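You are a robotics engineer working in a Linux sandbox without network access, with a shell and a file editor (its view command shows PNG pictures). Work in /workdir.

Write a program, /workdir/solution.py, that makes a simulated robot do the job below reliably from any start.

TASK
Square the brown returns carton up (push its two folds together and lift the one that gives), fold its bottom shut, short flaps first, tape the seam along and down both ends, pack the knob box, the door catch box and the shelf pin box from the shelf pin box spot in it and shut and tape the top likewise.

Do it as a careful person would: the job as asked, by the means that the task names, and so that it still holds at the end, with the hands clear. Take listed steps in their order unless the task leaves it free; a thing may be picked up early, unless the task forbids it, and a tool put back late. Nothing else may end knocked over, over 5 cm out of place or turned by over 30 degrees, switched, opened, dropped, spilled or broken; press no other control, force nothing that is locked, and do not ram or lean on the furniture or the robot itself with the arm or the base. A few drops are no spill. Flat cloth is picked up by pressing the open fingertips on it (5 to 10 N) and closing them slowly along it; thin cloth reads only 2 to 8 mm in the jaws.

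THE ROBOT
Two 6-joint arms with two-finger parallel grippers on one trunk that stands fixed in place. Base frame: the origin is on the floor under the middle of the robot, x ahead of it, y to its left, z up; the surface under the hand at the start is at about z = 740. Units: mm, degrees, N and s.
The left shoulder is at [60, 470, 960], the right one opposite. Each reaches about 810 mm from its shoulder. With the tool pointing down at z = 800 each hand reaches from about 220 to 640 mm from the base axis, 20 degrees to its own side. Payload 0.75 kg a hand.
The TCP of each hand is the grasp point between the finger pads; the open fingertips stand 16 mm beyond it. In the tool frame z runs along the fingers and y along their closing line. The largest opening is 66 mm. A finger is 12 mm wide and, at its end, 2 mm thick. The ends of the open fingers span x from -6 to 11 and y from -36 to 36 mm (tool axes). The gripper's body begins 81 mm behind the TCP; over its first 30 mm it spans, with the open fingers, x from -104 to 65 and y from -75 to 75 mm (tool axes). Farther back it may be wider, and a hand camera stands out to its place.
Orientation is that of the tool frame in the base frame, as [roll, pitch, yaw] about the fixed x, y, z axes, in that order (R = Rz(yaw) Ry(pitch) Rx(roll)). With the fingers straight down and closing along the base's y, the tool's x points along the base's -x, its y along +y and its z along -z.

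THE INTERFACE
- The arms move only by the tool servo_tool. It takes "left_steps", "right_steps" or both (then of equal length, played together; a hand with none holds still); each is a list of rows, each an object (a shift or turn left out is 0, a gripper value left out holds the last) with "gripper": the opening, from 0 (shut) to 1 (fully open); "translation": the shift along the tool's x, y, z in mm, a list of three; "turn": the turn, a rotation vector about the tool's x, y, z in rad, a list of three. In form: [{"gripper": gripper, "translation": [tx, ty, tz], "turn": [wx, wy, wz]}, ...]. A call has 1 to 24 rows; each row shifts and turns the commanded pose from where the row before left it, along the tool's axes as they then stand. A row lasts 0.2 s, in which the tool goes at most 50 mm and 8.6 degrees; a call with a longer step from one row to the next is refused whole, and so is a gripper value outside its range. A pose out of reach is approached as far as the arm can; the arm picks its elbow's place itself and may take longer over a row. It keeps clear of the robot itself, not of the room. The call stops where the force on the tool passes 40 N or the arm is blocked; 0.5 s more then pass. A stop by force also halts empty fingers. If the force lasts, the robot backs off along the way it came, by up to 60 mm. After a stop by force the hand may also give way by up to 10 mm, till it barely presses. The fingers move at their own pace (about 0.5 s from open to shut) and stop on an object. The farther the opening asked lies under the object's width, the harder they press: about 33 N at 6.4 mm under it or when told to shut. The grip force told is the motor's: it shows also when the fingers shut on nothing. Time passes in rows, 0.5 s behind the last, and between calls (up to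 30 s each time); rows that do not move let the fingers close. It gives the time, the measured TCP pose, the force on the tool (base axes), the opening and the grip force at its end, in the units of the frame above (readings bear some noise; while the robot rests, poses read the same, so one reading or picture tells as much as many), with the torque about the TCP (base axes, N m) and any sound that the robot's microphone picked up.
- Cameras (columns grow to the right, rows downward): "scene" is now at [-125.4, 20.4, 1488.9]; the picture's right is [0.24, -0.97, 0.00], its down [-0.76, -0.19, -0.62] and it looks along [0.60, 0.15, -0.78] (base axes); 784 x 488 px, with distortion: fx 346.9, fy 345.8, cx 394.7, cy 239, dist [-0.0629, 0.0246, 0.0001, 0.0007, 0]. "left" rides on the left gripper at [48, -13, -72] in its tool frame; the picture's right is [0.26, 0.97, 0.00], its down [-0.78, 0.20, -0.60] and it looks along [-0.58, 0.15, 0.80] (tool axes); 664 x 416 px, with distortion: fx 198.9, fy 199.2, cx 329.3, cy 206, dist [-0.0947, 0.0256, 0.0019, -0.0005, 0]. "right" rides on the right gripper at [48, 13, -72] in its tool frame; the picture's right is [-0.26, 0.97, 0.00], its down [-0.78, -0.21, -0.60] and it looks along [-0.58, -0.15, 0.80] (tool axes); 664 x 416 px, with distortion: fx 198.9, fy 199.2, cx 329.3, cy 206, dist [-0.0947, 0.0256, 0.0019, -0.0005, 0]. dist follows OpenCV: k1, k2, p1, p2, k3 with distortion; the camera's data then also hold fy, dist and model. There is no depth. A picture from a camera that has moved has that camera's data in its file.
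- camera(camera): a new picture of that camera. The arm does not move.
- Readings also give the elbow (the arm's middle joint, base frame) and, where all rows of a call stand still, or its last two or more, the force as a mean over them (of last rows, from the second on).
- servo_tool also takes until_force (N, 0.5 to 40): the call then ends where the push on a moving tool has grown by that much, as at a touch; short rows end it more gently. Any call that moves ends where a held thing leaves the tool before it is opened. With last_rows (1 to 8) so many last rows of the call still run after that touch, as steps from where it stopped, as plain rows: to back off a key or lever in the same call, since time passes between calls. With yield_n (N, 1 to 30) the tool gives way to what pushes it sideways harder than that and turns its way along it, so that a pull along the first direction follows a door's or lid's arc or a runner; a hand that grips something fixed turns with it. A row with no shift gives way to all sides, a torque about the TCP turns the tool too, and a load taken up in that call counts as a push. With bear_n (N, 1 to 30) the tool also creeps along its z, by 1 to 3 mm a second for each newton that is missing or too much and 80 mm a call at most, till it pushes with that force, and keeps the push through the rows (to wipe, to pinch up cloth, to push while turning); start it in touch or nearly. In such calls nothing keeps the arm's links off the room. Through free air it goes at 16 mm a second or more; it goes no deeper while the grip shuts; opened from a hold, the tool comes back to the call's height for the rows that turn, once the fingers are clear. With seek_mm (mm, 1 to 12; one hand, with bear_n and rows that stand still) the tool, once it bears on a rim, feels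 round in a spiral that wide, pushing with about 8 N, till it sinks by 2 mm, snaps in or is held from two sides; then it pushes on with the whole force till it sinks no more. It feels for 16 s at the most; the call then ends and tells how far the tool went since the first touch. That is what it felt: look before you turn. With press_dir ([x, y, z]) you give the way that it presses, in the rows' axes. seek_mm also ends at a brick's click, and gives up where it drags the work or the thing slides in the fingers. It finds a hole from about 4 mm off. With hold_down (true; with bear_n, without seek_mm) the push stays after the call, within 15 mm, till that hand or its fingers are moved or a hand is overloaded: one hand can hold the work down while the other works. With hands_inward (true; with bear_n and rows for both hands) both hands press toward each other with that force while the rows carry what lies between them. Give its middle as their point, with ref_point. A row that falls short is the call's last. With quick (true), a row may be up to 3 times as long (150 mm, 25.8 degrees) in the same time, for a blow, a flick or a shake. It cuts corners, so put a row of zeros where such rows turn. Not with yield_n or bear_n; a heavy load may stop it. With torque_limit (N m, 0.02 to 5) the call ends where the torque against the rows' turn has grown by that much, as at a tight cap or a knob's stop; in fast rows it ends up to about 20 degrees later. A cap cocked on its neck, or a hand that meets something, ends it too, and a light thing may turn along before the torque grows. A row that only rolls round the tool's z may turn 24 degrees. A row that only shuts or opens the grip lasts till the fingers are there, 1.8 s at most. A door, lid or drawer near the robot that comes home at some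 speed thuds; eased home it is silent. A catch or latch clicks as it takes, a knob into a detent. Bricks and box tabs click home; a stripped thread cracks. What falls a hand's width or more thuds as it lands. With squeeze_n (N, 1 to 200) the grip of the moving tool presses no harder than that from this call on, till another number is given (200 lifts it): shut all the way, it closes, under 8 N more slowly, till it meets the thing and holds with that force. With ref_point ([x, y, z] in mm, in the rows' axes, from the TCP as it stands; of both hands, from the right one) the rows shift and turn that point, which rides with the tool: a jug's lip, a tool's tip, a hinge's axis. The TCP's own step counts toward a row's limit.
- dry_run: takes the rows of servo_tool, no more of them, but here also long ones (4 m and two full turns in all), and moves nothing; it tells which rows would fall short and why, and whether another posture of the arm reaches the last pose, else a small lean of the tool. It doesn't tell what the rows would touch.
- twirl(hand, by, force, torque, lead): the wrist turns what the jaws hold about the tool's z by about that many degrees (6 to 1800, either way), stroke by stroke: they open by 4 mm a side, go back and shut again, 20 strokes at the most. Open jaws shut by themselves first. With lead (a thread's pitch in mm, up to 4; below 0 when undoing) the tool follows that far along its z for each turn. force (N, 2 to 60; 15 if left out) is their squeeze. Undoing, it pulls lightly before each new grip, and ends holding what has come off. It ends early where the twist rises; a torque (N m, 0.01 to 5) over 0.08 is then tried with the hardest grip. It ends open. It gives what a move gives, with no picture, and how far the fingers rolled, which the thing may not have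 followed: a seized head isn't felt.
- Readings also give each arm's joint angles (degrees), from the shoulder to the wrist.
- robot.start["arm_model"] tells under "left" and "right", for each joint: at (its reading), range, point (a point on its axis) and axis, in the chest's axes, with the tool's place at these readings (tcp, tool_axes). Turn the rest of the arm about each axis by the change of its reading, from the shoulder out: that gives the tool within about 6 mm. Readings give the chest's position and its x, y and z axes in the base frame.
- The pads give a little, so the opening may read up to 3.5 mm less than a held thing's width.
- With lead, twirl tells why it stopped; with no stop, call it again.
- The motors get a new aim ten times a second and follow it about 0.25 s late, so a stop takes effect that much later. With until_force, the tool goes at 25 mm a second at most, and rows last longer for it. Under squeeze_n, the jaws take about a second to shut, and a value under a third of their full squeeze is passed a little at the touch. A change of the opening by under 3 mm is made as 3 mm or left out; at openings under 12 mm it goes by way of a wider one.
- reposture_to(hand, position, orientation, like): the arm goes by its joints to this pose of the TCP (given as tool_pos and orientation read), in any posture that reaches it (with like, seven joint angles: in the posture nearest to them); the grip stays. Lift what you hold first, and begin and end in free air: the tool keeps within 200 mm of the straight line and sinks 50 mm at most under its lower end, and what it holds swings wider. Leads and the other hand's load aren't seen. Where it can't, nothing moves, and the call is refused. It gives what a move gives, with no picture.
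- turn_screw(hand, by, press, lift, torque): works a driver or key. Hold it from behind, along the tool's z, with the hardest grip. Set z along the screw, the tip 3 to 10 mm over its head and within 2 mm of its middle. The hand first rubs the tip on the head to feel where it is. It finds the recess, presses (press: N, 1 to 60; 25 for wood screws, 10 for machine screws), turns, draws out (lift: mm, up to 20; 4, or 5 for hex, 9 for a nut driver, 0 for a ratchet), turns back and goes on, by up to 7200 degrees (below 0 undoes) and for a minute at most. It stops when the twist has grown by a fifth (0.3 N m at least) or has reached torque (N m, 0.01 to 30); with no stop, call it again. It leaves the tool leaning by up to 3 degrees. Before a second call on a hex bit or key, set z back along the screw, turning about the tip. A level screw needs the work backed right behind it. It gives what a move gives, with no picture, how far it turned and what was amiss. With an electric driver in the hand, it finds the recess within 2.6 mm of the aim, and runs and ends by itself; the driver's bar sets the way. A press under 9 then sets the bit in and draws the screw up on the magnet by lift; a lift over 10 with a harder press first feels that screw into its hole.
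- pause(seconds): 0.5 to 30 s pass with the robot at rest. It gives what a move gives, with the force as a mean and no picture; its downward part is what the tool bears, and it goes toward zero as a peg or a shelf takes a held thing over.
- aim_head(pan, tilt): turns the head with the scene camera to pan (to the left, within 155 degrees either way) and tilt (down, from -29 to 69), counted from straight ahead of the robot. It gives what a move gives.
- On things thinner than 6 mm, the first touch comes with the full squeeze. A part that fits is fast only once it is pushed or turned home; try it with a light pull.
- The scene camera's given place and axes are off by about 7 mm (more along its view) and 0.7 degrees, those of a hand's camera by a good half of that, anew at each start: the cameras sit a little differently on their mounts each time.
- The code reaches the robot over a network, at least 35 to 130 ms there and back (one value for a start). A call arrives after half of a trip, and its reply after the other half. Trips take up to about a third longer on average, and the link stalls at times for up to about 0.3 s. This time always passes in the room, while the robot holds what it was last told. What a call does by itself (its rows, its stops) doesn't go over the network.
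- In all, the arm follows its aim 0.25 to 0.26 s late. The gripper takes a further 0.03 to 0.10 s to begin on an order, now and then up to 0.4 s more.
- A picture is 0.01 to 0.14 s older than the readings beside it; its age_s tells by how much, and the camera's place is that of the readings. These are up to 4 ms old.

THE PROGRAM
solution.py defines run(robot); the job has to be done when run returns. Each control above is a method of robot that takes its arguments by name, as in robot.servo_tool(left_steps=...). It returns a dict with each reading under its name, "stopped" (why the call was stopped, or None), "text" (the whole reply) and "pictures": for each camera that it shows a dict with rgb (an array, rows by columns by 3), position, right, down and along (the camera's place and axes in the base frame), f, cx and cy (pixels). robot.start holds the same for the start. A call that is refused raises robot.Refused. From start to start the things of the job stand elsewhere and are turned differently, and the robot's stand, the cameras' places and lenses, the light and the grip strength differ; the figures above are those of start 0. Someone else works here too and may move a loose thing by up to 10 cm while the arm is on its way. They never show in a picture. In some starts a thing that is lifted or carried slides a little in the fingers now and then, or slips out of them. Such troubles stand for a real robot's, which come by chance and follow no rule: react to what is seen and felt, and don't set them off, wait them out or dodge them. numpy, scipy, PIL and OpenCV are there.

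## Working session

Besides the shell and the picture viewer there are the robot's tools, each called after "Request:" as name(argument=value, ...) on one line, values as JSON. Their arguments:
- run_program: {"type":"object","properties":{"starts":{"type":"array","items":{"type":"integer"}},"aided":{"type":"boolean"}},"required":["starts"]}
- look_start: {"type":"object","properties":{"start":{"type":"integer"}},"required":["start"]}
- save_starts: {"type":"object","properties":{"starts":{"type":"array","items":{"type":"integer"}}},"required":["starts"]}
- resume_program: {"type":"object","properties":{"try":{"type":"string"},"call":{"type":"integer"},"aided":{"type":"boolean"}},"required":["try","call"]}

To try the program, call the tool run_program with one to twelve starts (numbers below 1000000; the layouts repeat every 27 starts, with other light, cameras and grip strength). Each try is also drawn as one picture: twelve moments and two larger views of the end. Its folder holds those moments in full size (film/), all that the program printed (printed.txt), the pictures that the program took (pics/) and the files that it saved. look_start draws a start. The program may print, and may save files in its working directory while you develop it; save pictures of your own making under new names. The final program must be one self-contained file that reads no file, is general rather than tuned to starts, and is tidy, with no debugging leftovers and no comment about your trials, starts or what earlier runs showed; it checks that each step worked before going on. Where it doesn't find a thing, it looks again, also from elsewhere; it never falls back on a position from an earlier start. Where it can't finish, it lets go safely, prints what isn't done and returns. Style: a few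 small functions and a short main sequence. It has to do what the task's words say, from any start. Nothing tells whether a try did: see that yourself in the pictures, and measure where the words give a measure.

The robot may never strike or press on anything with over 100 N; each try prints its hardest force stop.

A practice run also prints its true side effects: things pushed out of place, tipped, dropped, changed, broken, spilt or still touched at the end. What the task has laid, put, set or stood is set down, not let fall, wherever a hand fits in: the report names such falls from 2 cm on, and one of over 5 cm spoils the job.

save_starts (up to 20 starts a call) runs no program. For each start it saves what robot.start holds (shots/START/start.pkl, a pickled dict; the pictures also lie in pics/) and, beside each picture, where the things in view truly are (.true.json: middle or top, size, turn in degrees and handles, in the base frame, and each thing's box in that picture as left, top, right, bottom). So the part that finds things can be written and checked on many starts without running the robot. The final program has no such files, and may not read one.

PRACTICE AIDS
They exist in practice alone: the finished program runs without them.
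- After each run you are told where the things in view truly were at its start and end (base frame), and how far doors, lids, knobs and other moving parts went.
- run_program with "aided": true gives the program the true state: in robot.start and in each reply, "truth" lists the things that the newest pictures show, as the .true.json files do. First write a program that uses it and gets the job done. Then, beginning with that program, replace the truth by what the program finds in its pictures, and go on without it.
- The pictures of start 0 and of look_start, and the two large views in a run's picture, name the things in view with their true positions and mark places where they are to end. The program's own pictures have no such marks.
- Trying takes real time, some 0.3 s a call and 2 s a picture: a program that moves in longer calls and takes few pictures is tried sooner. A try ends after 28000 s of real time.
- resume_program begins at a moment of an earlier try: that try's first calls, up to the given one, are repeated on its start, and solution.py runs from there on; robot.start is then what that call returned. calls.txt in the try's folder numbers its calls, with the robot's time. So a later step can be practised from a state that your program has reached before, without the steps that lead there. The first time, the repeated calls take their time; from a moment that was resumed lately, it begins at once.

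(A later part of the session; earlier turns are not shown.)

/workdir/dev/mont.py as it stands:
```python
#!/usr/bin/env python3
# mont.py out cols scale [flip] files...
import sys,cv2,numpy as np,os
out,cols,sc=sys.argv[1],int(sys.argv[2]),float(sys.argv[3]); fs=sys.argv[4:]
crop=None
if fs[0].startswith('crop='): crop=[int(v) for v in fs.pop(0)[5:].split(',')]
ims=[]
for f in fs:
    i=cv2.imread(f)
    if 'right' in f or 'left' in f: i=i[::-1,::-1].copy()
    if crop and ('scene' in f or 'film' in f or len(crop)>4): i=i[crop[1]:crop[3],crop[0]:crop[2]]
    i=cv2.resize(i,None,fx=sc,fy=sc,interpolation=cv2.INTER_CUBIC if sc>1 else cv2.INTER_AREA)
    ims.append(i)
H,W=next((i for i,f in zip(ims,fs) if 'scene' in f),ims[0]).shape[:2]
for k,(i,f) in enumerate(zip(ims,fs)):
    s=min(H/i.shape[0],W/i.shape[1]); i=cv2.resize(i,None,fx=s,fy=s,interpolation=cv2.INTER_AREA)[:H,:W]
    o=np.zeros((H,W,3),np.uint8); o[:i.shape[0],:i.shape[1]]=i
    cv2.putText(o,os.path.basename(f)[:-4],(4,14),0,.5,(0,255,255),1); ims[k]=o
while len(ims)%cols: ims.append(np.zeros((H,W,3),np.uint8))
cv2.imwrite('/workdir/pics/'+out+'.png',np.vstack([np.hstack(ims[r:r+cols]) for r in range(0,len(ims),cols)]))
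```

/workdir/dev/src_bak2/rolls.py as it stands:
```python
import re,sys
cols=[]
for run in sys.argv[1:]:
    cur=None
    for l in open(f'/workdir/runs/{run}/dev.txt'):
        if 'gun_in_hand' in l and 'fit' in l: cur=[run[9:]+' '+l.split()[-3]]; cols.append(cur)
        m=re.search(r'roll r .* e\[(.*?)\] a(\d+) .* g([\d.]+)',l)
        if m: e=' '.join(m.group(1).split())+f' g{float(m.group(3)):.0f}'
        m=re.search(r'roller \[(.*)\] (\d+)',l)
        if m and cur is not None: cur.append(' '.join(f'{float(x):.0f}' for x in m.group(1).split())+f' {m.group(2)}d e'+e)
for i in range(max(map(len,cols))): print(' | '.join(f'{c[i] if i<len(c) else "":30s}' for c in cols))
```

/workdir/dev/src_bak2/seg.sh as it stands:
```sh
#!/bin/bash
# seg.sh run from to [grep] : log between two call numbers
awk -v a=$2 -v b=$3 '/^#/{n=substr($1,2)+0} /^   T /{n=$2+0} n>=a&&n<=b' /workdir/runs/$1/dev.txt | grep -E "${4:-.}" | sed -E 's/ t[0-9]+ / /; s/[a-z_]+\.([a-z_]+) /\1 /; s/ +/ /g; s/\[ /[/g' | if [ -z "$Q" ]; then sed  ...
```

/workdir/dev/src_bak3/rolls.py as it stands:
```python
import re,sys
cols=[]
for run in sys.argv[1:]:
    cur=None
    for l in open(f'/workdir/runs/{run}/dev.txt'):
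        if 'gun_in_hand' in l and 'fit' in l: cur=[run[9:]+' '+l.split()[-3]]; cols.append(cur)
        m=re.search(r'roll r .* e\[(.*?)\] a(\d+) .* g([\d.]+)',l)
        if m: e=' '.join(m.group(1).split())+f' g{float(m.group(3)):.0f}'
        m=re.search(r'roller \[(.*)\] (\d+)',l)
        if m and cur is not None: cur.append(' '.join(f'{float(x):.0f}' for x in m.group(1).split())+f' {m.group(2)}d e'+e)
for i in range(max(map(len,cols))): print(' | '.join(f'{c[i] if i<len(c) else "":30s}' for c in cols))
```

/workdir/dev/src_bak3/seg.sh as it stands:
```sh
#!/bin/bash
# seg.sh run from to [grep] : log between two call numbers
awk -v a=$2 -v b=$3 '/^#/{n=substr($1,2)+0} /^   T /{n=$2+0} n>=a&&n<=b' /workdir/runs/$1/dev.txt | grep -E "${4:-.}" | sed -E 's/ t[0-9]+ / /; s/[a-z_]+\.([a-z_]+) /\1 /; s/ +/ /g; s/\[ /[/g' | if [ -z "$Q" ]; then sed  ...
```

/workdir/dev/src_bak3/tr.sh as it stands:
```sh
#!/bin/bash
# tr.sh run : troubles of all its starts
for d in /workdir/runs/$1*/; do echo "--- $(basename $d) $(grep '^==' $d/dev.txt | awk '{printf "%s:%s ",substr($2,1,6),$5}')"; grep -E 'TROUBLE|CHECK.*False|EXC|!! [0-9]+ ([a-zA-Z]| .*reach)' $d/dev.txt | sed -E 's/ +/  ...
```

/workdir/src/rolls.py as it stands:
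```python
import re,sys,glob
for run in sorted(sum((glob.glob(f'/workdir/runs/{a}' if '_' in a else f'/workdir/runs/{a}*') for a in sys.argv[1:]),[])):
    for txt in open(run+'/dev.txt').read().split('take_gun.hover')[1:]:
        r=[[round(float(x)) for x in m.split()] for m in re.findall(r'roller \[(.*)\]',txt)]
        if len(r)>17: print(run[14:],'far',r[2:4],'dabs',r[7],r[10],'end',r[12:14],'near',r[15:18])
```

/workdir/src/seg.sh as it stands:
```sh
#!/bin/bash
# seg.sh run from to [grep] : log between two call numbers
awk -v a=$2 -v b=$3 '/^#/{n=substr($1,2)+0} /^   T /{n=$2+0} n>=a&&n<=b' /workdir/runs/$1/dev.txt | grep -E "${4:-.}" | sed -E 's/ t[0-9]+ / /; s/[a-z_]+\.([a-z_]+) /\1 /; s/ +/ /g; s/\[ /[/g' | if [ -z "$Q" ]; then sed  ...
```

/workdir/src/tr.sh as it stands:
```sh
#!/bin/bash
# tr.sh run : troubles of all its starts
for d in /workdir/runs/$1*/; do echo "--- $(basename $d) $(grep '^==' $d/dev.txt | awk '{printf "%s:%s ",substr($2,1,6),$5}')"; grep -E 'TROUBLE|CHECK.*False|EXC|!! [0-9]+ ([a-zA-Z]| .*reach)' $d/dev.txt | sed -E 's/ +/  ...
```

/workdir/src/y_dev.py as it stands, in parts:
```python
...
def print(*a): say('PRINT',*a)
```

```bash
cd /workdir/src; ./tr.sh 056; python3 rolls.py 056 | tr -d ','; for d in ../runs/056*; do grep -oE 'red\[[-0-9,]*,769\][-0-9]+' $d/dev.txt | sed -n '1p;$p' | tr '\n' ' '; echo; done
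```

```text
--- 056_start10 survey:0 clear:31 square:92 stand:132 short1:144 long1:154 tape1:174 flip:261 splay:291 pack1:301 pack2:320 pack3:339 short2:358 long2:378 tape2:399 finish: 
tints |55 108 |53 112 
--- 056_start11 survey:0 clear:31 square:120 stand:162 short1:174 long1:184 tape1:204 flip:291 splay:313 pack1:323 pack2:342 pack3:361 short2:380 long2:390 tape2:411 finish: 
 !! 55 stopped in row 4 (left hand): the held thing left the tool; the commanded pose is now the measured one {}
TROUBLE 55 stopped in row 4 (left hand): the held thing left the tool; the commanded pose is now the measured one ['clear_table', 'pick_box', 'nudge',
CHECK clear False
tints |61 101 |74 108 
--- 056_start12 survey:0 clear:31 square:102 stand:142 short1:154 long1:164 tape1:184 flip:271 splay:293 pack1:303 pack2:339 pack3:358 short2:377 long2:397 tape2:418 finish: 
TROUBLE 308 the knob box has been moved ['pack', 'pick_box', 'confirm_box', 'confirm']
CHECK pack1 False
tints |33 106 |56 110 
--- 056_start13 survey:0 clear:31 square:108 stand:156 short1:168 long1:178 tape1:198 flip:285 splay:315 pack1:325 pack2:344 pack3:363 short2:382 long2:392 tape2:413 finish: 
tints |50 103 |48 106 
--- 056_start8 survey:0 clear:31 square:92 stand:132 short1:144 long1:154 tape1:174 flip:262 splay:292 pack1:302 pack2:321 pack3:340 short2:359 long2:379 tape2:400 finish: 
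tints |43 102 |49 107 
--- 056_start9 survey:0 clear:31 square:102 stand:142 short1:154 long1:164 tape1:184 flip:272 splay:302 pack1:312 pack2:331 pack3:350 short2:369 long2:379 tape2:400 finish: 
tints |41 107 |58 111 
056_start10 far [[-138 4 -53] [-138 0 -25]] dabs [-109 1 12] [-100 5 12] end [[100 3 12] [112 3 12]] near [[140 6 5] [142 7 -8] [134 0 -36]]
056_start10 far [[-138 1 -56] [-138 -1 -37]] dabs [-110 0 12] [-98 -1 12] end [[104 0 12] [120 1 12]] near [[148 5 4] [147 5 -9] [135 7 -34]]
056_start11 far [[-139 3 -56] [-139 2 -35]] dabs [-115 -2 12] [-103 -1 12] end [[94 -2 12] [106 -2 12]] near [[135 1 3] [136 -2 -8] [134 -3 -45]]
056_start11 far [[-138 5 -52] [-138 2 -39]] dabs [-112 -1 12] [-101 -3 12] end [[105 -5 12] [117 -3 12]] near [[143 -1 5] [142 -1 -8] [135 1 -45]]
056_start12 far [[-141 1 -59] [-141 0 -33]] dabs [-116 -4 12] [-104 1 12] end [[97 1 12] [109 0 12]] near [[134 4 7] [137 1 -7] [133 2 -39]]
056_start12 far [[-139 2 -54] [-140 0 -31]] dabs [-114 -3 12] [-101 -4 12] end [[97 -1 12] [111 0 12]] near [[137 6 7] [141 6 -4] [131 11 -32]]
056_start13 far [[-140 4 -53] [-139 3 -24]] dabs [-112 7 12] [-102 8 12] end [[98 6 12] [116 7 12]] near [[138 6 8] [141 8 -8] [133 1 -30]]
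056_start13 far [[-139 -2 -53] [-139 -4 -32]] dabs [-108 0 12] [-96 -2 12] end [[109 4 12] [131 9 -2]] near [[143 6 4] [147 6 -5] [134 8 -23]]
056_start8 far [[-140 1 -53] [-140 0 -17]] dabs [-115 2 12] [-102 1 12] end [[101 -2 12] [112 0 12]] near [[136 2 5] [138 3 -7] [133 2 -28]]
056_start8 far [[-138 4 -51] [-138 1 -28]] dabs [-110 -5 12] [-100 -5 12] end [[106 -5 12] [126 -2 6]] near [[145 -1 4] [143 11 -8] [136 10 -24]]
056_start9 far [[-139 6 -52] [-139 3 -29]] dabs [-114 2 12] [-105 2 12] end [[98 2 12] [110 3 12]] near [[138 4 7] [138 4 -5] [134 1 -38]]
056_start9 far [[-140 1 -54] [-139 -1 -29]] dabs [-118 1 12] [-106 -2 12] end [[97 2 12] [111 3 12]] near [[137 6 7] [140 4 -5] [134 7 -38]]
red[424,-500,769]14 red[428,-499,769]15 
red[490,-526,769]24 red[491,-519,769]28 
red[512,-497,769]29 red[508,-490,769]33 
red[492,-448,769]27 red[494,-443,769]30 
red[440,-510,769]-2 red[429,-499,769]2 
red[470,-550,769]10 red[464,-546,769]14 
```

Request:
run_program(starts=[14,16,17,18,19,20], aided=true)

```text
start 14: the program ran to its end; ended at 1205 s after 480 calls; force stops 0; side effects: none; picture: runs/057_start14/film.png
truly, at the start (base frame, mm): brown returns carton middle [410.0, -105.0, 742.0], turned -90.0 degrees; knob box middle [293.0, 165.0, 759.0], turned -70.0 degrees; brown returns carton inside top [365.0, -105.0, 828.0], turned -90.0 degrees; door catch box middle [382.0, 142.0, 755.0], turned 76.0 degrees; shelf pin box middle [520.0, 120.0, 757.0], turned -81.0 degrees; brown returns carton front bottom flap middle [316.0, -105.0, 742.0], turned to 0.0 degrees (shut 90.0, open 0.0); brown returns carton left bottom flap middle [320.0, -70.0, 749.0], turned to 0.0 degrees (shut 90.0, open 0.0); brown returns carton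 left wall middle [410.0, -70.0, 749.0], turned to 2.0 degrees (shut 90.0, open 0.0); brown returns carton back bottom flap middle [316.0, -275.0, 752.0], turned to 0.0 degrees (shut 90.0, open 0.0); brown returns carton back wall middle [410.0, -275.0, 752.0], turned to 178.0 degrees (shut 90.0, open 0.0); brown returns carton left top flap middle [500.0, -70.0, 749.0], turned to 0.0 degrees (shut 90.0, open 0.0); brown returns carton front top flap middle [504.0, -105.0, 742.0], turned to 0.0 degrees (shut 90.0, open 0.0); brown returns carton back top flap middle [504.0, -275.0, 752.0], turned to 0.0 degrees (shut 90.0, open 0.0)
truly, at the end (base frame, mm): brown returns carton middle [474.0, -17.0, 792.0], turned -49.0 degrees; knob box middle [438.0, -52.0, 766.0], turned -50.0 degrees; brown returns carton inside top [408.0, -73.0, 748.0], turned -49.0 degrees; door catch box middle [383.0, -101.0, 762.0], turned 129.0 degrees; shelf pin box middle [430.0, -61.0, 802.0], turned 39.0 degrees; red tape gun middle [438.0, -547.0, 769.0], turned 11.0 degrees
truly, parts that move: brown returns carton front bottom flap turns from 90 (shut) to 0 (open) degrees: 0 at the start, 0 to 90.3 on the way, 90 at the end; brown returns carton left bottom flap turns from 90 (shut) to 0 (open) degrees: 0 at the start, 0 to 141.7 on the way, 89.7 at the end; brown returns carton left wall turns from 90 (shut) to 0 (open) degrees: 2 at the start, 2 to 135 on the way, 88.2 at the end; brown returns carton back bottom flap turns from 90 (shut) to 0 (open) degrees: 0 at the start, 0 to 90.3 on the way, 90 at the end; brown returns carton back wall turns from 90 (shut) to 0 (open) degrees: 178 at the start, 45 to 178 on the way, 91.8 at the end; brown returns carton left top flap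 turns from 90 (shut) to 0 (open) degrees: 0 at the start, 0 to 146.9 on the way, 90 at the end; brown returns carton front top flap turns from 90 (shut) to 0 (open) degrees: 0 at the start, -56.1 to 90.3 on the way, 90.3 at the end; brown returns carton back top flap turns from 90 (shut) to 0 (open) degrees: 0 at the start, -59.4 to 90.3 on the way, 90.2 at the end

start 16: the program ran to its end; ended at 789 s after 336 calls; force stops 1, the hardest at 40 N; side effects: none; picture: runs/057_start16/film.png
truly, at the start (base frame, mm): knob box middle [342.0, 197.0, 759.0], turned 122.0 degrees; brown returns carton inside top [415.0, -55.0, 828.0], turned -90.0 degrees; door catch box middle [446.0, 149.0, 755.0], turned -100.0 degrees; shelf pin box middle [570.0, 170.0, 757.0], turned -81.0 degrees; brown returns carton front bottom flap middle [366.0, -55.0, 742.0], turned to 0.0 degrees (shut 90.0, open 0.0); brown returns carton left bottom flap middle [370.0, -20.0, 749.0], turned to 0.0 degrees (shut 90.0, open 0.0); brown returns carton back bottom flap middle [366.0, -225.0, 752.0], turned to 0.0 degrees (shut 90.0, open 0.0); brown returns carton left wall middle [460.0, -20.0, 749.0], turned to 2.0 degrees (shut 90.0, open 0.0); brown returns carton back wall middle [460.0, -225.0, 752.0], turned to 178.0 degrees (shut 90.0, open 0.0); brown returns carton left top flap middle [550.0, -20.0, 749.0], turned to 0.0 degrees (shut 90.0, open 0.0); brown returns carton front top flap middle [554.0, -55.0, 742.0], turned to 0.0 degrees (shut 90.0, open 0.0); brown returns carton back top flap middle [554.0, -225.0, 752.0], turned to 0.0 degrees (shut 90.0, open 0.0)
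truly, at the end (base frame, mm): brown returns carton middle [451.0, 225.0, 762.0], turned -101.0 degrees; knob box middle [375.0, 353.0, 759.0], turned 90.0 degrees; brown returns carton inside top [407.0, 219.0, 849.0], turned -101.0 degrees; door catch box middle [547.0, 352.0, 755.0], turned -91.0 degrees; shelf pin box middle [461.0, 351.0, 757.0], turned -90.0 degrees; brown returns carton left wall middle [473.0, 328.0, 866.0], turned to 88.9 degrees (shut 90.0, open 0.0); brown returns carton left bottom flap middle [416.0, 295.0, 860.0], turned to 85.5 degrees (shut 90.0, open 0.0); brown returns carton back bottom flap middle [358.0, 212.0, 935.0], turned to 1.0 degrees (shut 90.0, open 0.0); brown returns carton back wall middle [450.0, 195.0, 933.0], turned to 91.1 degrees (shut 90.0, open 0.0); brown returns carton left top flap middle [561.0, 312.0, 864.0], turned to 0.0 degrees (shut 90.0, open 0.0); red tape gun middle [470.0, -500.0, 769.0], turned 10.0 degrees; brown returns carton back top flap middle [542.0, 178.0, 929.0], turned to 1.6 degrees (shut 90.0, open 0.0); brown returns carton front bottom flap middle [361.0, 239.0, 778.0], turned to 19.1 degrees (shut 90.0, open 0.0); brown returns carton right bottom flap middle [383.0, 142.0, 837.0], turned to 80.5 degrees (shut 90.0, open 0.0); brown returns carton front top flap middle [543.0, 208.0, 760.0], turned to 1.3 degrees (shut 90.0, open 0.0)
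truly, parts that move: brown returns carton front bottom flap turns from 90 (shut) to 0 (open) degrees: 0 at the start, 0 to 42.4 on the way, 19.1 at the end; brown returns carton left bottom flap turns from 90 (shut) to 0 (open) degrees: 0 at the start, 0 to 142.1 on the way, 85.5 at the end; brown returns carton back bottom flap turns from 90 (shut) to 0 (open) degrees: 0 at the start, -0.3 to 12.4 on the way, 1 at the end; brown returns carton left wall turns from 90 (shut) to 0 (open) degrees: 2 at the start, 2 to 135 on the way, 88.9 at the end; brown returns carton back wall turns from 90 (shut) to 0 (open) degrees: 178 at the start, 45 to 178 on the way, 91.1 at the end; brown returns carton left top flap turns from 90 (shut) to 0 (open) degrees: 0 at the start, 0 to 0 on the way, 0 at the end; brown returns carton front top flap turns from 90 (shut) to 0 (open) degrees: 0 at the start, -1.8 to 1.7 on the way, 1.3 at the end; brown returns carton back top flap turns from 90 (shut) to 0 (open) degrees: 0 at the start, -1 to 13.4 on the way, 1.6 at the end

start 17: the program ran to its end; ended at 1231 s after 489 calls; force stops 0; side effects: none; picture: runs/057_start17/film.png
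truly, at the start (base frame, mm): knob box middle [289.0, 156.0, 759.0], turned -92.0 degrees; brown returns carton inside top [405.0, -86.0, 828.0], turned -92.0 degrees; door catch box middle [440.0, 129.0, 755.0], turned -86.0 degrees; shelf pin box middle [557.0, 81.0, 757.0], turned -98.0 degrees; brown returns carton back wall middle [443.0, -258.0, 752.0], turned to 178.0 degrees (shut 90.0, open 0.0); brown returns carton back top flap middle [537.0, -261.0, 752.0], turned to 0.0 degrees (shut 90.0, open 0.0); brown returns carton back bottom flap middle [349.0, -254.0, 752.0], turned to 0.0 degrees (shut 90.0, open 0.0); brown returns carton front top flap middle [544.0, -91.0, 742.0], turned to 0.0 degrees (shut 90.0, open 0.0); brown returns carton front bottom flap middle [356.0, -84.0, 742.0], turned to 0.0 degrees (shut 90.0, open 0.0); brown returns carton left wall middle [451.0, -53.0, 749.0], turned to 2.0 degrees (shut 90.0, open 0.0); brown returns carton left top flap middle [541.0, -56.0, 749.0], turned to 0.0 degrees (shut 90.0, open 0.0); brown returns carton left bottom flap middle [361.0, -49.0, 749.0], turned to 0.0 degrees (shut 90.0, open 0.0); carton leaflet middle [775.0, -167.0, 873.0], turned -77.0 degrees; red tape gun middle [457.0, -574.0, 769.0], turned -13.0 degrees
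truly, at the end (base frame, mm): brown returns carton middle [466.0, -23.0, 792.0], turned -50.0 degrees; knob box middle [432.0, -57.0, 766.0], turned -48.0 degrees; brown returns carton inside top [400.0, -79.0, 748.0], turned -50.0 degrees; door catch box middle [374.0, -107.0, 762.0], turned -51.0 degrees; shelf pin box middle [421.0, -62.0, 802.0], turned 39.0 degrees; red tape gun middle [455.0, -567.0, 769.0], turned -4.0 degrees
truly, parts that move: brown returns carton back wall turns from 90 (shut) to 0 (open) degrees: 178 at the start, 45 to 178 on the way, 91.9 at the end; brown returns carton back top flap turns from 90 (shut) to 0 (open) degrees: 0 at the start, -65.1 to 90.3 on the way, 90.3 at the end; brown returns carton back bottom flap turns from 90 (shut) to 0 (open) degrees: 0 at the start, 0 to 90.3 on the way, 90 at the end; brown returns carton front top flap turns from 90 (shut) to 0 (open) degrees: 0 at the start, -59.2 to 90.3 on the way, 90.3 at the end; brown returns carton front bottom flap turns from 90 (shut) to 0 (open) degrees: 0 at the start, -0.3 to 90.3 on the way, 90 at the end; brown returns carton left wall turns from 90 (shut) to 0 (open) degrees: 2 at the start, 2 to 135 on the way, 88.1 at the end; brown returns carton left top flap turns from 90 (shut) to 0 (open) degrees: 0 at the start, 0 to 145.3 on the way, 90 at the end; brown returns carton left bottom flap turns from 90 (shut) to 0 (open) degrees: 0 at the start, 0 to 145.6 on the way, 89.7 at the end

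start 18: the program ran to its end; ended at 1334 s after 559 calls; force stops 0; side effects: none; picture: runs/057_start18/film.png
truly, at the start (base frame, mm): knob box middle [335.0, 79.0, 759.0], turned 143.0 degrees; brown returns carton inside top [422.0, -110.0, 828.0], turned -110.0 degrees; door catch box middle [495.0, 199.0, 755.0], turned 59.0 degrees; shelf pin box middle [598.0, 79.0, 757.0], turned -80.0 degrees; brown returns carton back bottom flap middle [317.0, -252.0, 752.0], turned to 0.0 degrees (shut 90.0, open 0.0); brown returns carton back wall middle [405.0, -285.0, 752.0], turned to 178.0 degrees (shut 90.0, open 0.0); brown returns carton front bottom flap middle [376.0, -93.0, 742.0], turned to 0.0 degrees (shut 90.0, open 0.0); brown returns carton left bottom flap middle [392.0, -61.0, 749.0], turned to 0.0 degrees (shut 90.0, open 0.0); brown returns carton right bottom flap middle [308.0, -287.0, 745.0], turned to -0.0 degrees (shut 90.0, open 0.0); brown returns carton left wall middle [476.0, -93.0, 749.0], turned to 2.0 degrees (shut 90.0, open 0.0); brown returns carton back top flap middle [493.0, -317.0, 752.0], turned to 0.0 degrees (shut 90.0, open 0.0); brown returns carton front top flap middle [552.0, -158.0, 742.0], turned to 0.0 degrees (shut 90.0, open 0.0); brown returns carton left top flap middle [560.0, -124.0, 749.0], turned to 0.0 degrees (shut 90.0, open 0.0)
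truly, at the end (base frame, mm): brown returns carton middle [469.0, -20.0, 792.0], turned -49.0 degrees; knob box middle [435.0, -55.0, 766.0], turned 130.0 degrees; brown returns carton inside top [403.0, -76.0, 748.0], turned -49.0 degrees; door catch box middle [379.0, -106.0, 762.0], turned 131.0 degrees; shelf pin box middle [423.0, -65.0, 802.0], turned 40.0 degrees; red tape gun middle [496.0, -561.0, 769.0], turned 2.0 degrees
truly, parts that move: brown returns carton back bottom flap turns from 90 (shut) to 0 (open) degrees: 0 at the start, 0 to 90.3 on the way, 90 at the end; brown returns carton back wall turns from 90 (shut) to 0 (open) degrees: 178 at the start, 45 to 178 on the way, 91.9 at the end; brown returns carton front bottom flap turns from 90 (shut) to 0 (open) degrees: 0 at the start, 0 to 90.3 on the way, 90 at the end; brown returns carton left bottom flap turns from 90 (shut) to 0 (open) degrees: 0 at the start, 0 to 144.7 on the way, 89.7 at the end; brown returns carton right bottom flap turns from 90 (shut) to 0 (open) degrees: -0 at the start, -0 to 144.9 on the way, 89.7 at the end; brown returns carton left wall turns from 90 (shut) to 0 (open) degrees: 2 at the start, 2 to 135 on the way, 88.1 at the end; brown returns carton back top flap turns from 90 (shut) to 0 (open) degrees: 0 at the start, -61.7 to 90.3 on the way, 90.2 at the end; brown returns carton front top flap turns from 90 (shut) to 0 (open) degrees: 0 at the start, -56.3 to 90.3 on the way, 90.3 at the end

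start 19: the program ran to its end; ended at 1297 s after 525 calls; force stops 0; side effects: none; picture: runs/057_start19/film.png
truly, at the start (base frame, mm): brown returns carton middle [376.0, -107.0, 742.0], turned -75.0 degrees; knob box middle [304.0, 119.0, 759.0], turned -134.0 degrees; brown returns carton inside top [333.0, -119.0, 828.0], turned -75.0 degrees; door catch box middle [398.0, 150.0, 755.0], turned -94.0 degrees; shelf pin box middle [523.0, 101.0, 757.0], turned -97.0 degrees; brown returns carton back wall middle [421.0, -270.0, 752.0], turned to 178.0 degrees (shut 90.0, open 0.0); brown returns carton back bottom flap middle [331.0, -295.0, 752.0], turned to 0.0 degrees (shut 90.0, open 0.0); brown returns carton front bottom flap middle [286.0, -132.0, 742.0], turned to 0.0 degrees (shut 90.0, open 0.0); brown returns carton left bottom flap middle [280.0, -97.0, 749.0], turned to 0.0 degrees (shut 90.0, open 0.0); brown returns carton left wall middle [367.0, -73.0, 749.0], turned to 2.0 degrees (shut 90.0, open 0.0); brown returns carton back top flap middle [512.0, -245.0, 752.0], turned to 0.0 degrees (shut 90.0, open 0.0); brown returns carton left top flap middle [454.0, -49.0, 749.0], turned to 0.0 degrees (shut 90.0, open 0.0); brown returns carton front top flap middle [467.0, -82.0, 742.0], turned to 0.0 degrees (shut 90.0, open 0.0); red tape gun middle [432.0, -512.0, 769.0], turned 36.0 degrees
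truly, at the end (base frame, mm): brown returns carton middle [467.0, -14.0, 792.0], turned -49.0 degrees; knob box middle [432.0, -48.0, 766.0], turned -51.0 degrees; brown returns carton inside top [402.0, -72.0, 748.0], turned -49.0 degrees; door catch box middle [378.0, -102.0, 762.0], turned -49.0 degrees; shelf pin box middle [419.0, -58.0, 802.0], turned 40.0 degrees; red tape gun middle [439.0, -507.0, 769.0], turned 37.0 degrees
truly, parts that move: brown returns carton back wall turns from 90 (shut) to 0 (open) degrees: 178 at the start, 45 to 178 on the way, 91.3 at the end; brown returns carton back bottom flap turns from 90 (shut) to 0 (open) degrees: 0 at the start, 0 to 90.3 on the way, 90 at the end; brown returns carton front bottom flap turns from 90 (shut) to 0 (open) degrees: 0 at the start, -0.1 to 90.3 on the way, 90 at the end; brown returns carton left bottom flap turns from 90 (shut) to 0 (open) degrees: 0 at the start, 0 to 146.4 on the way, 89.7 at the end; brown returns carton left wall turns from 90 (shut) to 0 (open) degrees: 2 at the start, 2 to 135 on the way, 88.7 at the end; brown returns carton back top flap turns from 90 (shut) to 0 (open) degrees: 0 at the start, -61.9 to 90.3 on the way, 90.3 at the end; brown returns carton left top flap turns from 90 (shut) to 0 (open) degrees: 0 at the start, 0 to 148.2 on the way, 90.3 at the end; brown returns carton front top flap turns from 90 (shut) to 0 (open) degrees: 0 at the start, -58.7 to 90.3 on the way, 90.3 at the end

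start 20: the program ran to its end; ended at 1299 s after 507 calls; force stops 0; side effects: none; picture: runs/057_start20/film.png
truly, at the start (base frame, mm): brown returns carton middle [489.0, -57.0, 742.0], turned -74.0 degrees; knob box middle [360.0, 167.0, 759.0], turned 8.0 degrees; brown returns carton inside top [446.0, -69.0, 828.0], turned -74.0 degrees; door catch box middle [468.0, 165.0, 755.0], turned 58.0 degrees; shelf pin box middle [585.0, 160.0, 757.0], turned -92.0 degrees; brown returns carton front bottom flap middle [398.0, -82.0, 742.0], turned to 0.0 degrees (shut 90.0, open 0.0); brown returns carton left bottom flap middle [392.0, -47.0, 749.0], turned to 0.0 degrees (shut 90.0, open 0.0); brown returns carton back bottom flap middle [444.0, -246.0, 752.0], turned to 0.0 degrees (shut 90.0, open 0.0); brown returns carton left wall middle [479.0, -23.0, 749.0], turned to 2.0 degrees (shut 90.0, open 0.0); brown returns carton right bottom flap middle [457.0, -278.0, 745.0], turned to -0.0 degrees (shut 90.0, open 0.0); brown returns carton back wall middle [535.0, -220.0, 752.0], turned to 178.0 degrees (shut 90.0, open 0.0); brown returns carton left top flap middle [566.0, 2.0, 749.0], turned to 0.0 degrees (shut 90.0, open 0.0); brown returns carton front top flap middle [579.0, -31.0, 742.0], turned to 0.0 degrees (shut 90.0, open 0.0); brown returns carton back top flap middle [625.0, -195.0, 752.0], turned to 0.0 degrees (shut 90.0, open 0.0)
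truly, at the end (base frame, mm): brown returns carton middle [472.0, -25.0, 792.0], turned -51.0 degrees; knob box middle [439.0, -55.0, 766.0], turned -51.0 degrees; brown returns carton inside top [405.0, -80.0, 748.0], turned -51.0 degrees; door catch box middle [380.0, -104.0, 762.0], turned 130.0 degrees; shelf pin box middle [427.0, -68.0, 802.0], turned 40.0 degrees; red tape gun middle [485.0, -553.0, 769.0], turned -2.0 degrees
truly, parts that move: brown returns carton front bottom flap turns from 90 (shut) to 0 (open) degrees: 0 at the start, 0 to 90.3 on the way, 90 at the end; brown returns carton left bottom flap turns from 90 (shut) to 0 (open) degrees: 0 at the start, 0 to 147.2 on the way, 89.7 at the end; brown returns carton back bottom flap turns from 90 (shut) to 0 (open) degrees: 0 at the start, 0 to 90.3 on the way, 90 at the end; brown returns carton left wall turns from 90 (shut) to 0 (open) degrees: 2 at the start, 2 to 135 on the way, 88.2 at the end; brown returns carton right bottom flap turns from 90 (shut) to 0 (open) degrees: -0 at the start, -0 to 149.6 on the way, 89.7 at the end; brown returns carton back wall turns from 90 (shut) to 0 (open) degrees: 178 at the start, 45 to 178 on the way, 91.8 at the end; brown returns carton left top flap turns from 90 (shut) to 0 (open) degrees: 0 at the start, 0 to 147.5 on the way, 90.6 at the end; brown returns carton front top flap turns from 90 (shut) to 0 (open) degrees: 0 at the start, -61.5 to 90.3 on the way, 90.3 at the end
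```

```bash
cd /workdir/src; ./tr.sh 057; ./seg.sh 057_start16 150 200 | grep -v 'fit.*confirm' | cut -c1-120 | head -70
```

```text
--- 057_start14 survey:0 clear:31 square:92 stand:132 short1:144 long1:154 tape1:174 flip:261 splay:283 pack1:293 pack2:312 pack3:331 short2:350 long2:370 tape2:391 finish: 
tints |38 106 |57 110 
--- 057_start16 survey:0 clear:31 square:109 stand:233 short1:245 long1:255 
TROUBLE 52 the door catch box has been moved ['clear_table', 'pick_box', 'confirm_box', 'confirm']
CHECK clear False
CHECK square False
 !! 270 stopped in row 15 (left hand): the force on the tool passed its limit at 40 N (the readings are from after the stop); the commanded pose is no
TROUBLE 270 stopped in row 15 (left hand): the force on the tool passed its limit at 40 N (the readings are from after the stop); the commanded pose i
CHECK long1 False
TROUBLE 305 the right hand cannot reach [ 365. -116. 981.] ['fold_long_flaps', 'slide', 'tow', 'go', 'leg', 'nearest_posture']
CHECK long1 False
TROUBLE 318 the right hand cannot reach [ 358. -111. 980.] ['fold_long_flaps', 'slide', 'tow', 'go', 'leg', 'nearest_posture']
CHECK long1 False
TROUBLE 328 the carton has been moved ['fold_long_flaps', 'slide', 'drag', 'come_down', 'confirm_carton', 'confirm']
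CHECK long1 False
EXC Abort('fold the long bottom flaps') [('run', 1337), ('DO', 1356)]
tints 
--- 057_start17 survey:0 clear:31 square:92 stand:132 short1:144 long1:154 tape1:174 flip:262 splay:292 pack1:302 pack2:321 pack3:340 short2:359 long2:379 tape2:400 finish: 
tints |44 103 |61 110 
--- 057_start18 survey:0 clear:31 square:92 stand:132 short1:144 long1:154 tape1:174 flip:262 splay:284 pack1:294 pack2:313 pack3:332 short2:351 long2:361 tape2:382 finish: 
CHECK tape2 False
tints |63 105 |53 0 |55 110 
--- 057_start19 survey:0 clear:31 square:92 stand:132 short1:144 long1:154 tape1:174 flip:261 splay:291 pack1:301 pack2:320 pack3:339 short2:386 long2:416 tape2:437 finish: 
 !! 347 stopped in row 4 (left hand): the held thing left the tool; the commanded pose is now the measured one {}
TROUBLE 347 stopped in row 4 (left hand): the held thing left the tool; the commanded pose is now the measured one ['pack', 'pick_box', 'nudge', 'go',
CHECK pack3 False
tints |48 104 |52 107 
--- 057_start20 survey:0 clear:31 square:108 stand:150 short1:162 long1:172 tape1:192 flip:280 splay:310 pack1:320 pack2:339 pack3:358 short2:377 long2:397 tape2:418 finish: 
TROUBLE 37 the knob box has been moved ['clear_table', 'pick_box', 'confirm_box', 'confirm']
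CHECK clear False
tints |21 102 |53 107 
#150 lead r p[392 -121 941] e[0 0 0] a0 F[8 8 0] g24.1 L7.4
#151 lead r p[389 -161 972] e[0 0 1] a0 F[7 7 0] g24.1 L6.7
#152 rest l p[371 470 1076] e[0 0 3] a1 F[8 -1 4] g0.0 L3.2
#152 rest r p[342 -600 1076] e[0 1 4] a0 F[6 -2 3] g24.1 L3.2
 T 153 car[403,51,742]-91/0
 fit fit_sleeve [397 49 740] 89.0 [4] d76/1 s554 q1.10
 fit fit_sleeve [397 49 740] 89.0 [4] d77/1 s554 q1.10
CHECK square False
 fit fit_sleeve [397 56 740] 89.3 [2] d83/1 s543 q1.11
 fit fit_sleeve [386 52 740] 88.2 [8] d84/2 s545 q1.06
#155 hover l p[348 147 843] e[-1 -2 0] a0 F[-6 7 1] g0.0 L7.1
#155 hover r p[383 -176 843] e[5 2 0] a1 F[-6 -6 1] g0.0 L7.1
 T 156 th2 bb=0 fb=0 lb=0 bt=0 ft=0 lt=0
#157 come_down l p[346 147 773] e[-2 -2 -1] a1 F[1 -2 4] g0.0 L7.4
#157 come_down r p[379 -178 780] e[1 0 -1] a1 F[3 2 4] g0.0 L7.4
#158 drag l p[347 147 763] e[-1 -2 1] a1 F[0 1 10] g0.0 L7.5
#158 drag r p[379 -179 768] e[0 0 -1] a1 F[3 1 4] g0.0 L7.4
#159 stay l p[347 147 763] e[-2 -1 1] a0 F[0 -1 20] g0.0 L7.5
#159 stay r p[378 -179 767] e[0 -1 -2] a1 F[1 0 9] g0.0 L7.4
#160 drag l p[354 192 763] e[0 -3 1] a1 F[5 -9 2] g0.0 L7.0
#160 drag r p[396 -134 767] e[2 -3 -2] a1 F[-7 -10 10] g0.0 L8.2
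#161 rest l p[374 470 1076] e[3 0 3] a1 F[0 -1 -6] g0.0 L3.3
#161 rest r p[340 -603 1076] e[-2 -1 3] a1 F[7 -2 4] g0.0 L3.2
 T 162 car[416,95,742]-91/0
 fit fit_sleeve [409 101 740] 89.5 [3] d123/0 s550 q1.12
 fit fit_sleeve [406 101 740] 89.4 [4] d123/1 s504 q1.05
#163 hover l p[413 244 833] e[1 -1 -3] a0 F[0 1 4] g0.0 L6.8
#163 hover r p[411 -199 836] e[3 0 0] a0 F[-4 -3 3] g24.1 L7.2
 T 164 th2 bb=0 fb=0 lb=0 bt=0 ft=0 lt=0
#165 come_down l p[408 244 758] e[-4 -1 -4] a1 F[-4 2 4] g0.0 L7.2
#165 come_down r p[406 -198 776] e[-2 1 -2] a0 F[3 1 3] g24.1 L7.4
#166 square_up l p[413 229 756] e[1 0 -1] a0 F[-8 4 4] g0.0 L7.4
#166 square_up r p[409 -185 768] e[1 -1 -2] a0 F[-7 -6 4] g24.4 L7.6
#167 stay l p[413 229 755] e[1 0 -2] a0 F[-6 11 4] g0.0 L7.4
#167 stay r p[410 -183 769] e[2 1 -1] a0 F[-5 -12 3] g25.7 L7.7
#168 start_folds l p[411 223 756] e[-1 -7 -1] a1 F[0 1 1] g0.0 L7.4
#168 start_folds r p[405 -171 803] e[-3 10 3] a1 F[-1 0 -5] g24.1 L7.5
#169 stay l p[409 219 757] e[-3 -12 0] a1 F[-1 1 1] g0.0 L7.4
#169 stay r p[403 -166 805] e[-5 15 5] a1 F[-1 -1 -5] g24.1 L7.5
 T 170 car[414,87,743]-90/1
 fit has_buckled [413 88 739] 90.8 [1] d14/3 s478 q1.06
#171 stay l p[405 212 758] e[-7 -19 1] a2 F[-4 2 1] g0.0 L7.4
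#171 stay r p[399 -159 806] e[-9 22 6] a2 F[-1 -2 -5] g24.1 L7.5
 T 172 car[412,81,744]-89/1
 fit has_buckled [409 86 740] 92.1 [2] d16/4 s394 q0.96
#173 stay l p[401 206 758] e[-11 -24 1] a3 F[-5 3 0] g0.0 L7.4
#173 stay r p[396 -154 809] e[-12 27 9] a3 F[-1 -1 -4] g24.1 L7.6
 T 174 car[410,75,744]-88/1
 fit has_buckled [411 86 740] 89.8 [1] d16/3 s217 q0.78
#175 start_folds l p[412 223 757] e[0 -8 0] a1 F[3 0 2] g0.0 L7.4
#175 start_folds r p[405 -178 773] e[-3 7 3] a1 F[3 2 4] g24.1 L7.6
#176 start_folds l p[410 246 760] e[-1 1 -2] a0 F[7 -3 -7] g0.0 L7.2
#176 start_folds r p[406 -198 778] e[-2 1 0] a1 F[7 4 -6] g24.1 L7.4
#177 rest l p[372 470 1074] e[1 0 1] a0 F[1 0 -5] g0.0 L3.3
#177 rest r p[342 -601 1078] e[0 0 5] a0 F[6 -2 2] g24.1 L3.2
 T 178 car[411,74,742]-88/0
 fit fit_sleeve [406 81 740] 92.9 [2] d104/3 s513 q1.09
 fit fit_sleeve [406 81 740] 92.4 [4] d104/2 s464 q1.02
#179 hover l p[402 225 834] e[0 1 -2] a0 F[2 1 3] g0.0 L6.8
#179 hover r p[426 -217 836] e[2 2 0] a0 F[-5 -4 3] g24.1 L7.2
 T 180 th2 bb=0 fb=0 lb=0 bt=0 ft=0 lt=0
#181 come_down l p[398 225 758] e[-3 0 -4] a1 F[-6 3 4] g0.0 L7.2
#181 come_down r p[424 -217 776] e[0 1 -2] a0 F[2 1 3] g24.1 L7.5
#182 square_up l p[402 209 756] e[0 0 -2] a0 F[-6 5 4] g0.0 L7.4
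#182 square_up r p[425 -202 772] e[2 2 0] a0 F[-6 -5 2] g24.1 L7.7
#183 stay l p[400 203 756] e[-3 -7 -2] a1 F[-6 4 3] g0.0 L7.4
#183 stay r p[423 -195 774] e[0 9 1] a1 F[-6 -4 2] g24.1 L7.7
#184 start_folds l p[400 202 756] e[-2 -9 -1] a1 F[-2 1 1] g0.0 L7.4
#184 start_folds r p[421 -190 807] e[-1 11 4] a1 F[4 2 -4] g24.1 L7.6
#185 stay l p[397 198 756] e[-5 -12 -1] a1 F[-4 3 1] g0.0 L7.4
```

```bash
cd /workdir/src; ./seg.sh 057_start16 245 272 | cut -c1-130; cd ../runs/057_start16; ls p* | grep -E 'p2[4-7]' | tr '\n' ' '
```

```text
 T 245 car[312,8,876]-91/90 th91
 fit fit_carton [395 11 740] 89.8 [1 5 1 -1 3] d42/20 s928 q1.44
 fit fit_sleeve [350 189 740] 89.8 [3] d224/0 s134 q0.68
 fit fit_sleeve [447 13 740] 90.2 [89] d37/0 s314 q0.89
CHECK stand True
== short1 at call 245 cpu 169
 fit fit_carton [397 10 740] 89.9 [2 3 13 1 3] d41/20 s810 q1.34
#247 hover l p[397 196 978] e[0 -1 -1] a0 F[-8 7 -3] g0.0 L6.9
#247 hover r p[397 -173 979] e[0 3 1] a0 F[-8 -7 -3] g0.0 L7.2
 T 248 bb=0 fb=0 rb=-0 bt=0 ft=0 rt=-0
 fit confirm [397 10 740] 90.0 [2 3 13 1 3] d1/0 s820 q1.35
 fit confirm [397 10 740] 89.8 [2 3 13 1 3] d1/0 s820 q1.35
#249 come_down l p[398 194 979] e[0 -3 1] a0 F[-6 4 -2] g0.0 L6.9
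#249 come_down r p[398 -172 980] e[1 4 2] a0 F[-5 -4 -1] g0.0 L7.2
#250 bend_flaps l p[397 108 911] e[-1 -8 7] a1 F[8 -12 4] g0.0 L8.2
#250 bend_flaps r p[395 -86 913] e[-2 9 9] a2 F[8 12 4] g0.0 L8.5
#251 stay l p[397 109 910] e[0 -7 6] a1 F[7 -11 3] g0.0 L8.2
#251 stay r p[396 -87 913] e[-2 8 9] a1 F[7 12 4] g0.0 L8.4
#253 bend_flaps l p[399 108 964] e[1 -1 -3] a0 F[0 0 -5] g0.0 L8.2
#253 bend_flaps r p[400 -86 968] e[3 2 1] a0 F[6 8 -1] g0.0 L8.5
#254 rest l p[373 468 1076] e[2 -2 3] a0 F[7 -1 4] g0.0 L3.3
#254 rest r p[342 -600 1077] e[0 2 4] a0 F[6 -2 5] g0.0 L3.2
 T 255 car[310,8,876]-91/90 th90 lb=86
 fit fit_carton [396 11 740] 89.8 [1 3 92 0 92] d42/20 s748 q1.34
 fit short_flaps_are_in [396 11 740] 89.3 [1 3 91 0 95] d0/1 s810 q1.39
CHECK short1 True
== long1 at call 255 cpu 184
 fit fit_carton [395 11 740] 89.2 [1 5 90 -34 92] d43/21 s845 q1.43
#257 hover r p[316 -32 1059] e[0 3 2] a0 F[-8 -11 -7] g53.5 L8.1
 T 258 bb=0 fb=0 rb=83 bt=-0 ft=1 rt=-0
 fit confirm [395 11 740] 89.0 [1 5 90 -34 92] d0/0 s536 q1.11
 fit confirm [395 11 740] 88.9 [1 5 90 -34 92] d0/0 s535 q1.11
#259 come_down r p[316 -31 1045] e[-1 4 2] a0 F[5 6 4] g53.5 L8.1
#260 tow r p[313 -20 1000] e[0 1 0] a0 F[2 2 5] g53.5 L8.3
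#261 stay r p[313 -19 1000] e[0 2 -1] a0 F[1 0 5] g2.6 L8.3
#262 tow r p[366 -155 1000] e[1 1 0] a0 F[-8 -4 -1] g2.6 L7.5
#263 stay r p[367 -156 999] e[2 0 -1] a0 F[-5 -4 -1] g52.8 L7.5
#264 tow r p[378 -163 1042] e[1 1 -1] a0 F[-10 -7 -5] g52.8 L7.6
#265 rest r p[342 -599 1076] e[0 2 4] a0 F[7 -2 4] g52.8 L3.2
 T 266 car[341,-138,876]-50/90 red[470,-500,769]10/0
 fit fit_carton [406 -79 740] 131.8 [1 4 86 1 85] d49/22 s792 q1.27
#267 hover l p[514 28 997] e[-2 -2 1] a0 F[-16 11 -5] g0.0 L10.3
#267 hover r p[292 -180 998] e[0 2 -1] a1 F[1 0 5] g0.0 L4.0
 T 268 th90 bb=0 fb=1 lb=86 rb=83 bt=0 ft=1 lt=0 rt=-0
 fit confirm [407 -79 740] 131.8 [1 4 86 1 85] d1/0 s838 q1.31
 fit confirm [407 -79 740] 131.9 [1 4 86 1 85] d1/0 s838 q1.31
#269 come_down l p[515 28 998] e[-1 -3 2] a0 F[-10 7 -2] g0.0 L10.3
#269 come_down r p[291 -181 997] e[0 2 -2] a1 F[0 -1 3] g0.0 L4.0
#270 bend_flaps l p[492 -5 987] e[64 43 45] a9 F[2 1 3] g0.0 L10.0
#270 bend_flaps r p[384 -99 983] e[5 5 38] a5 F[-2 -2 2] g0.0 L6.6
 !! 270 stopped in row 15 (left hand): the force on the tool passed its limit at 40 N (the readings are from after the stop); the 
TROUBLE 270 stopped in row 15 (left hand): the force on the tool passed its limit at 40 N (the readings are from after the stop); 
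PRINT fold the long bottom flaps: stopped in row 15 (left hand): the force on the tool passed its limit at 40 N (the readings are 
#271 nudge l p[494 -3 1027] e[2 2 -4] a1 F[-6 7 -7] g0.0 L10.0
#272 nudge l p[495 -2 1070] e[3 3 -6] a1 F[-14 13 -8] g0.0 L10.0
p245_stand_scene.png p246_short1_scene.png p248_short1_scene.png p255_short1_scene.png p256_long1_scene.png p258_long1_scene.png p266_long1_scene.png p268_long1_scene.png p279_long1_scene.png 
```

```bash
cd /workdir/src; cat > flaps.py <<'E'
import re,sys,glob
for run in sorted(sum((glob.glob(f'/workdir/runs/{a}*') for a in sys.argv[1:]),[])):
    txt=open(run+'/dev.txt').read(); out=[]
    for k,w in (('1','b'),('2','t')):
        if f'== long{k}' not in txt: continue
        a=txt.split(f'== short{k}')[1].split(f'== tape{k}')[0]; s,l=a.split(f'== long{k}')
        pre=s+l.split('.bend_flaps l')[0]
        ang=[','.join(x for x in re.findall(f' {f}{w}=(-?\\d+)',pre) if int(x)>20) for f in 'lr']
        ez=[e.split()[-1] for e in re.findall(r'bend_flaps.stay . .*? e\[(.*?)\]',s)]
        e2=[' '.join(e.split()) for e in re.findall(r'\.bend_flaps . .*? e\[(.*?)\]',l)[:2]]
        out.append(f"l{ang[0]} r{ang[1]} ez{','.join(ez)}")
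    print(run[14:],*out,sep=' | ')
E
python3 flaps.py 054 055 056 057; cd ../runs/057_start16; python3 /workdir/dev/mont.py m 3 3 crop=290,120,490,350 p255* p268* p279*
```

```text
054_start0 | l90,90 r91,91 ez4,5 | l91,91 r91,91 ez5,0
054_start15 | l89,89 r88,88 ez7,6
054_start2
054_start26 | l90,89 r89,89 ez3,5 | l86,86 r89,89 ez6,6
054_start5 | l89,88 r89,89 ez6,5 | l88,88 r89,89 ez5,6
054_start7 | l87,87 r88,88 ez7,6 | l89,89 r89,89 ez5,4
055_start1 | l88,88 r88,88 ez4,6 | l91,91 r91,90 ez5,0
055_start15 | l89,89 r88,87 ez5,7 | l91,90 r89,89 ez4,6
055_start2 | l89,89 r85,84 ez5,9 | l88,88 r86,86 ez6,6
055_start3 | l88,88 r87,87 ez6,8 | l88,88,88 r89,89 ez4,6
055_start4 | l91,91 r91,91 ez4,3
055_start6 | l88,88 r88,88 ez5,5
056_start10 | l89,89 r90,90 ez2,4 | l88,88 r89,89 ez4,4
056_start11 | l91,91 r91,91 ez2,4 | l91,91 r90,90 ez4,6
056_start12 | l91,91 r91,91 ez4,4 | l91,91 r91,91 ez3,4
056_start13 | l89,89 r88,88 ez6,6 | l86,86 r90,90 ez10,4
056_start8 | l89,89 r91,91 ez6,4 | l89,89 r91,91 ez6,3
056_start9 | l88,88 r90,90 ez6,4 | l90,90 r90,90 ez5,5
057_start14 | l86,86 r88,88 ez5,6 | l89,89 r88,88 ez4,1
057_start16 | l86,86 r83,83 ez6,9
057_start17 | l88,88 r89,88 ez5,6 | l88,88 r91,91 ez5,2
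057_start18 | l88,88 r88,88 ez7,6 | l90,90 r91,90 ez4,6
057_start19 | l89,89 r90,90 ez5,2 | l90,90 r90,90 ez5,4
057_start20 | l90,89 r91,91 ez5,4 | l89,89 r91,91 ez5,5
```

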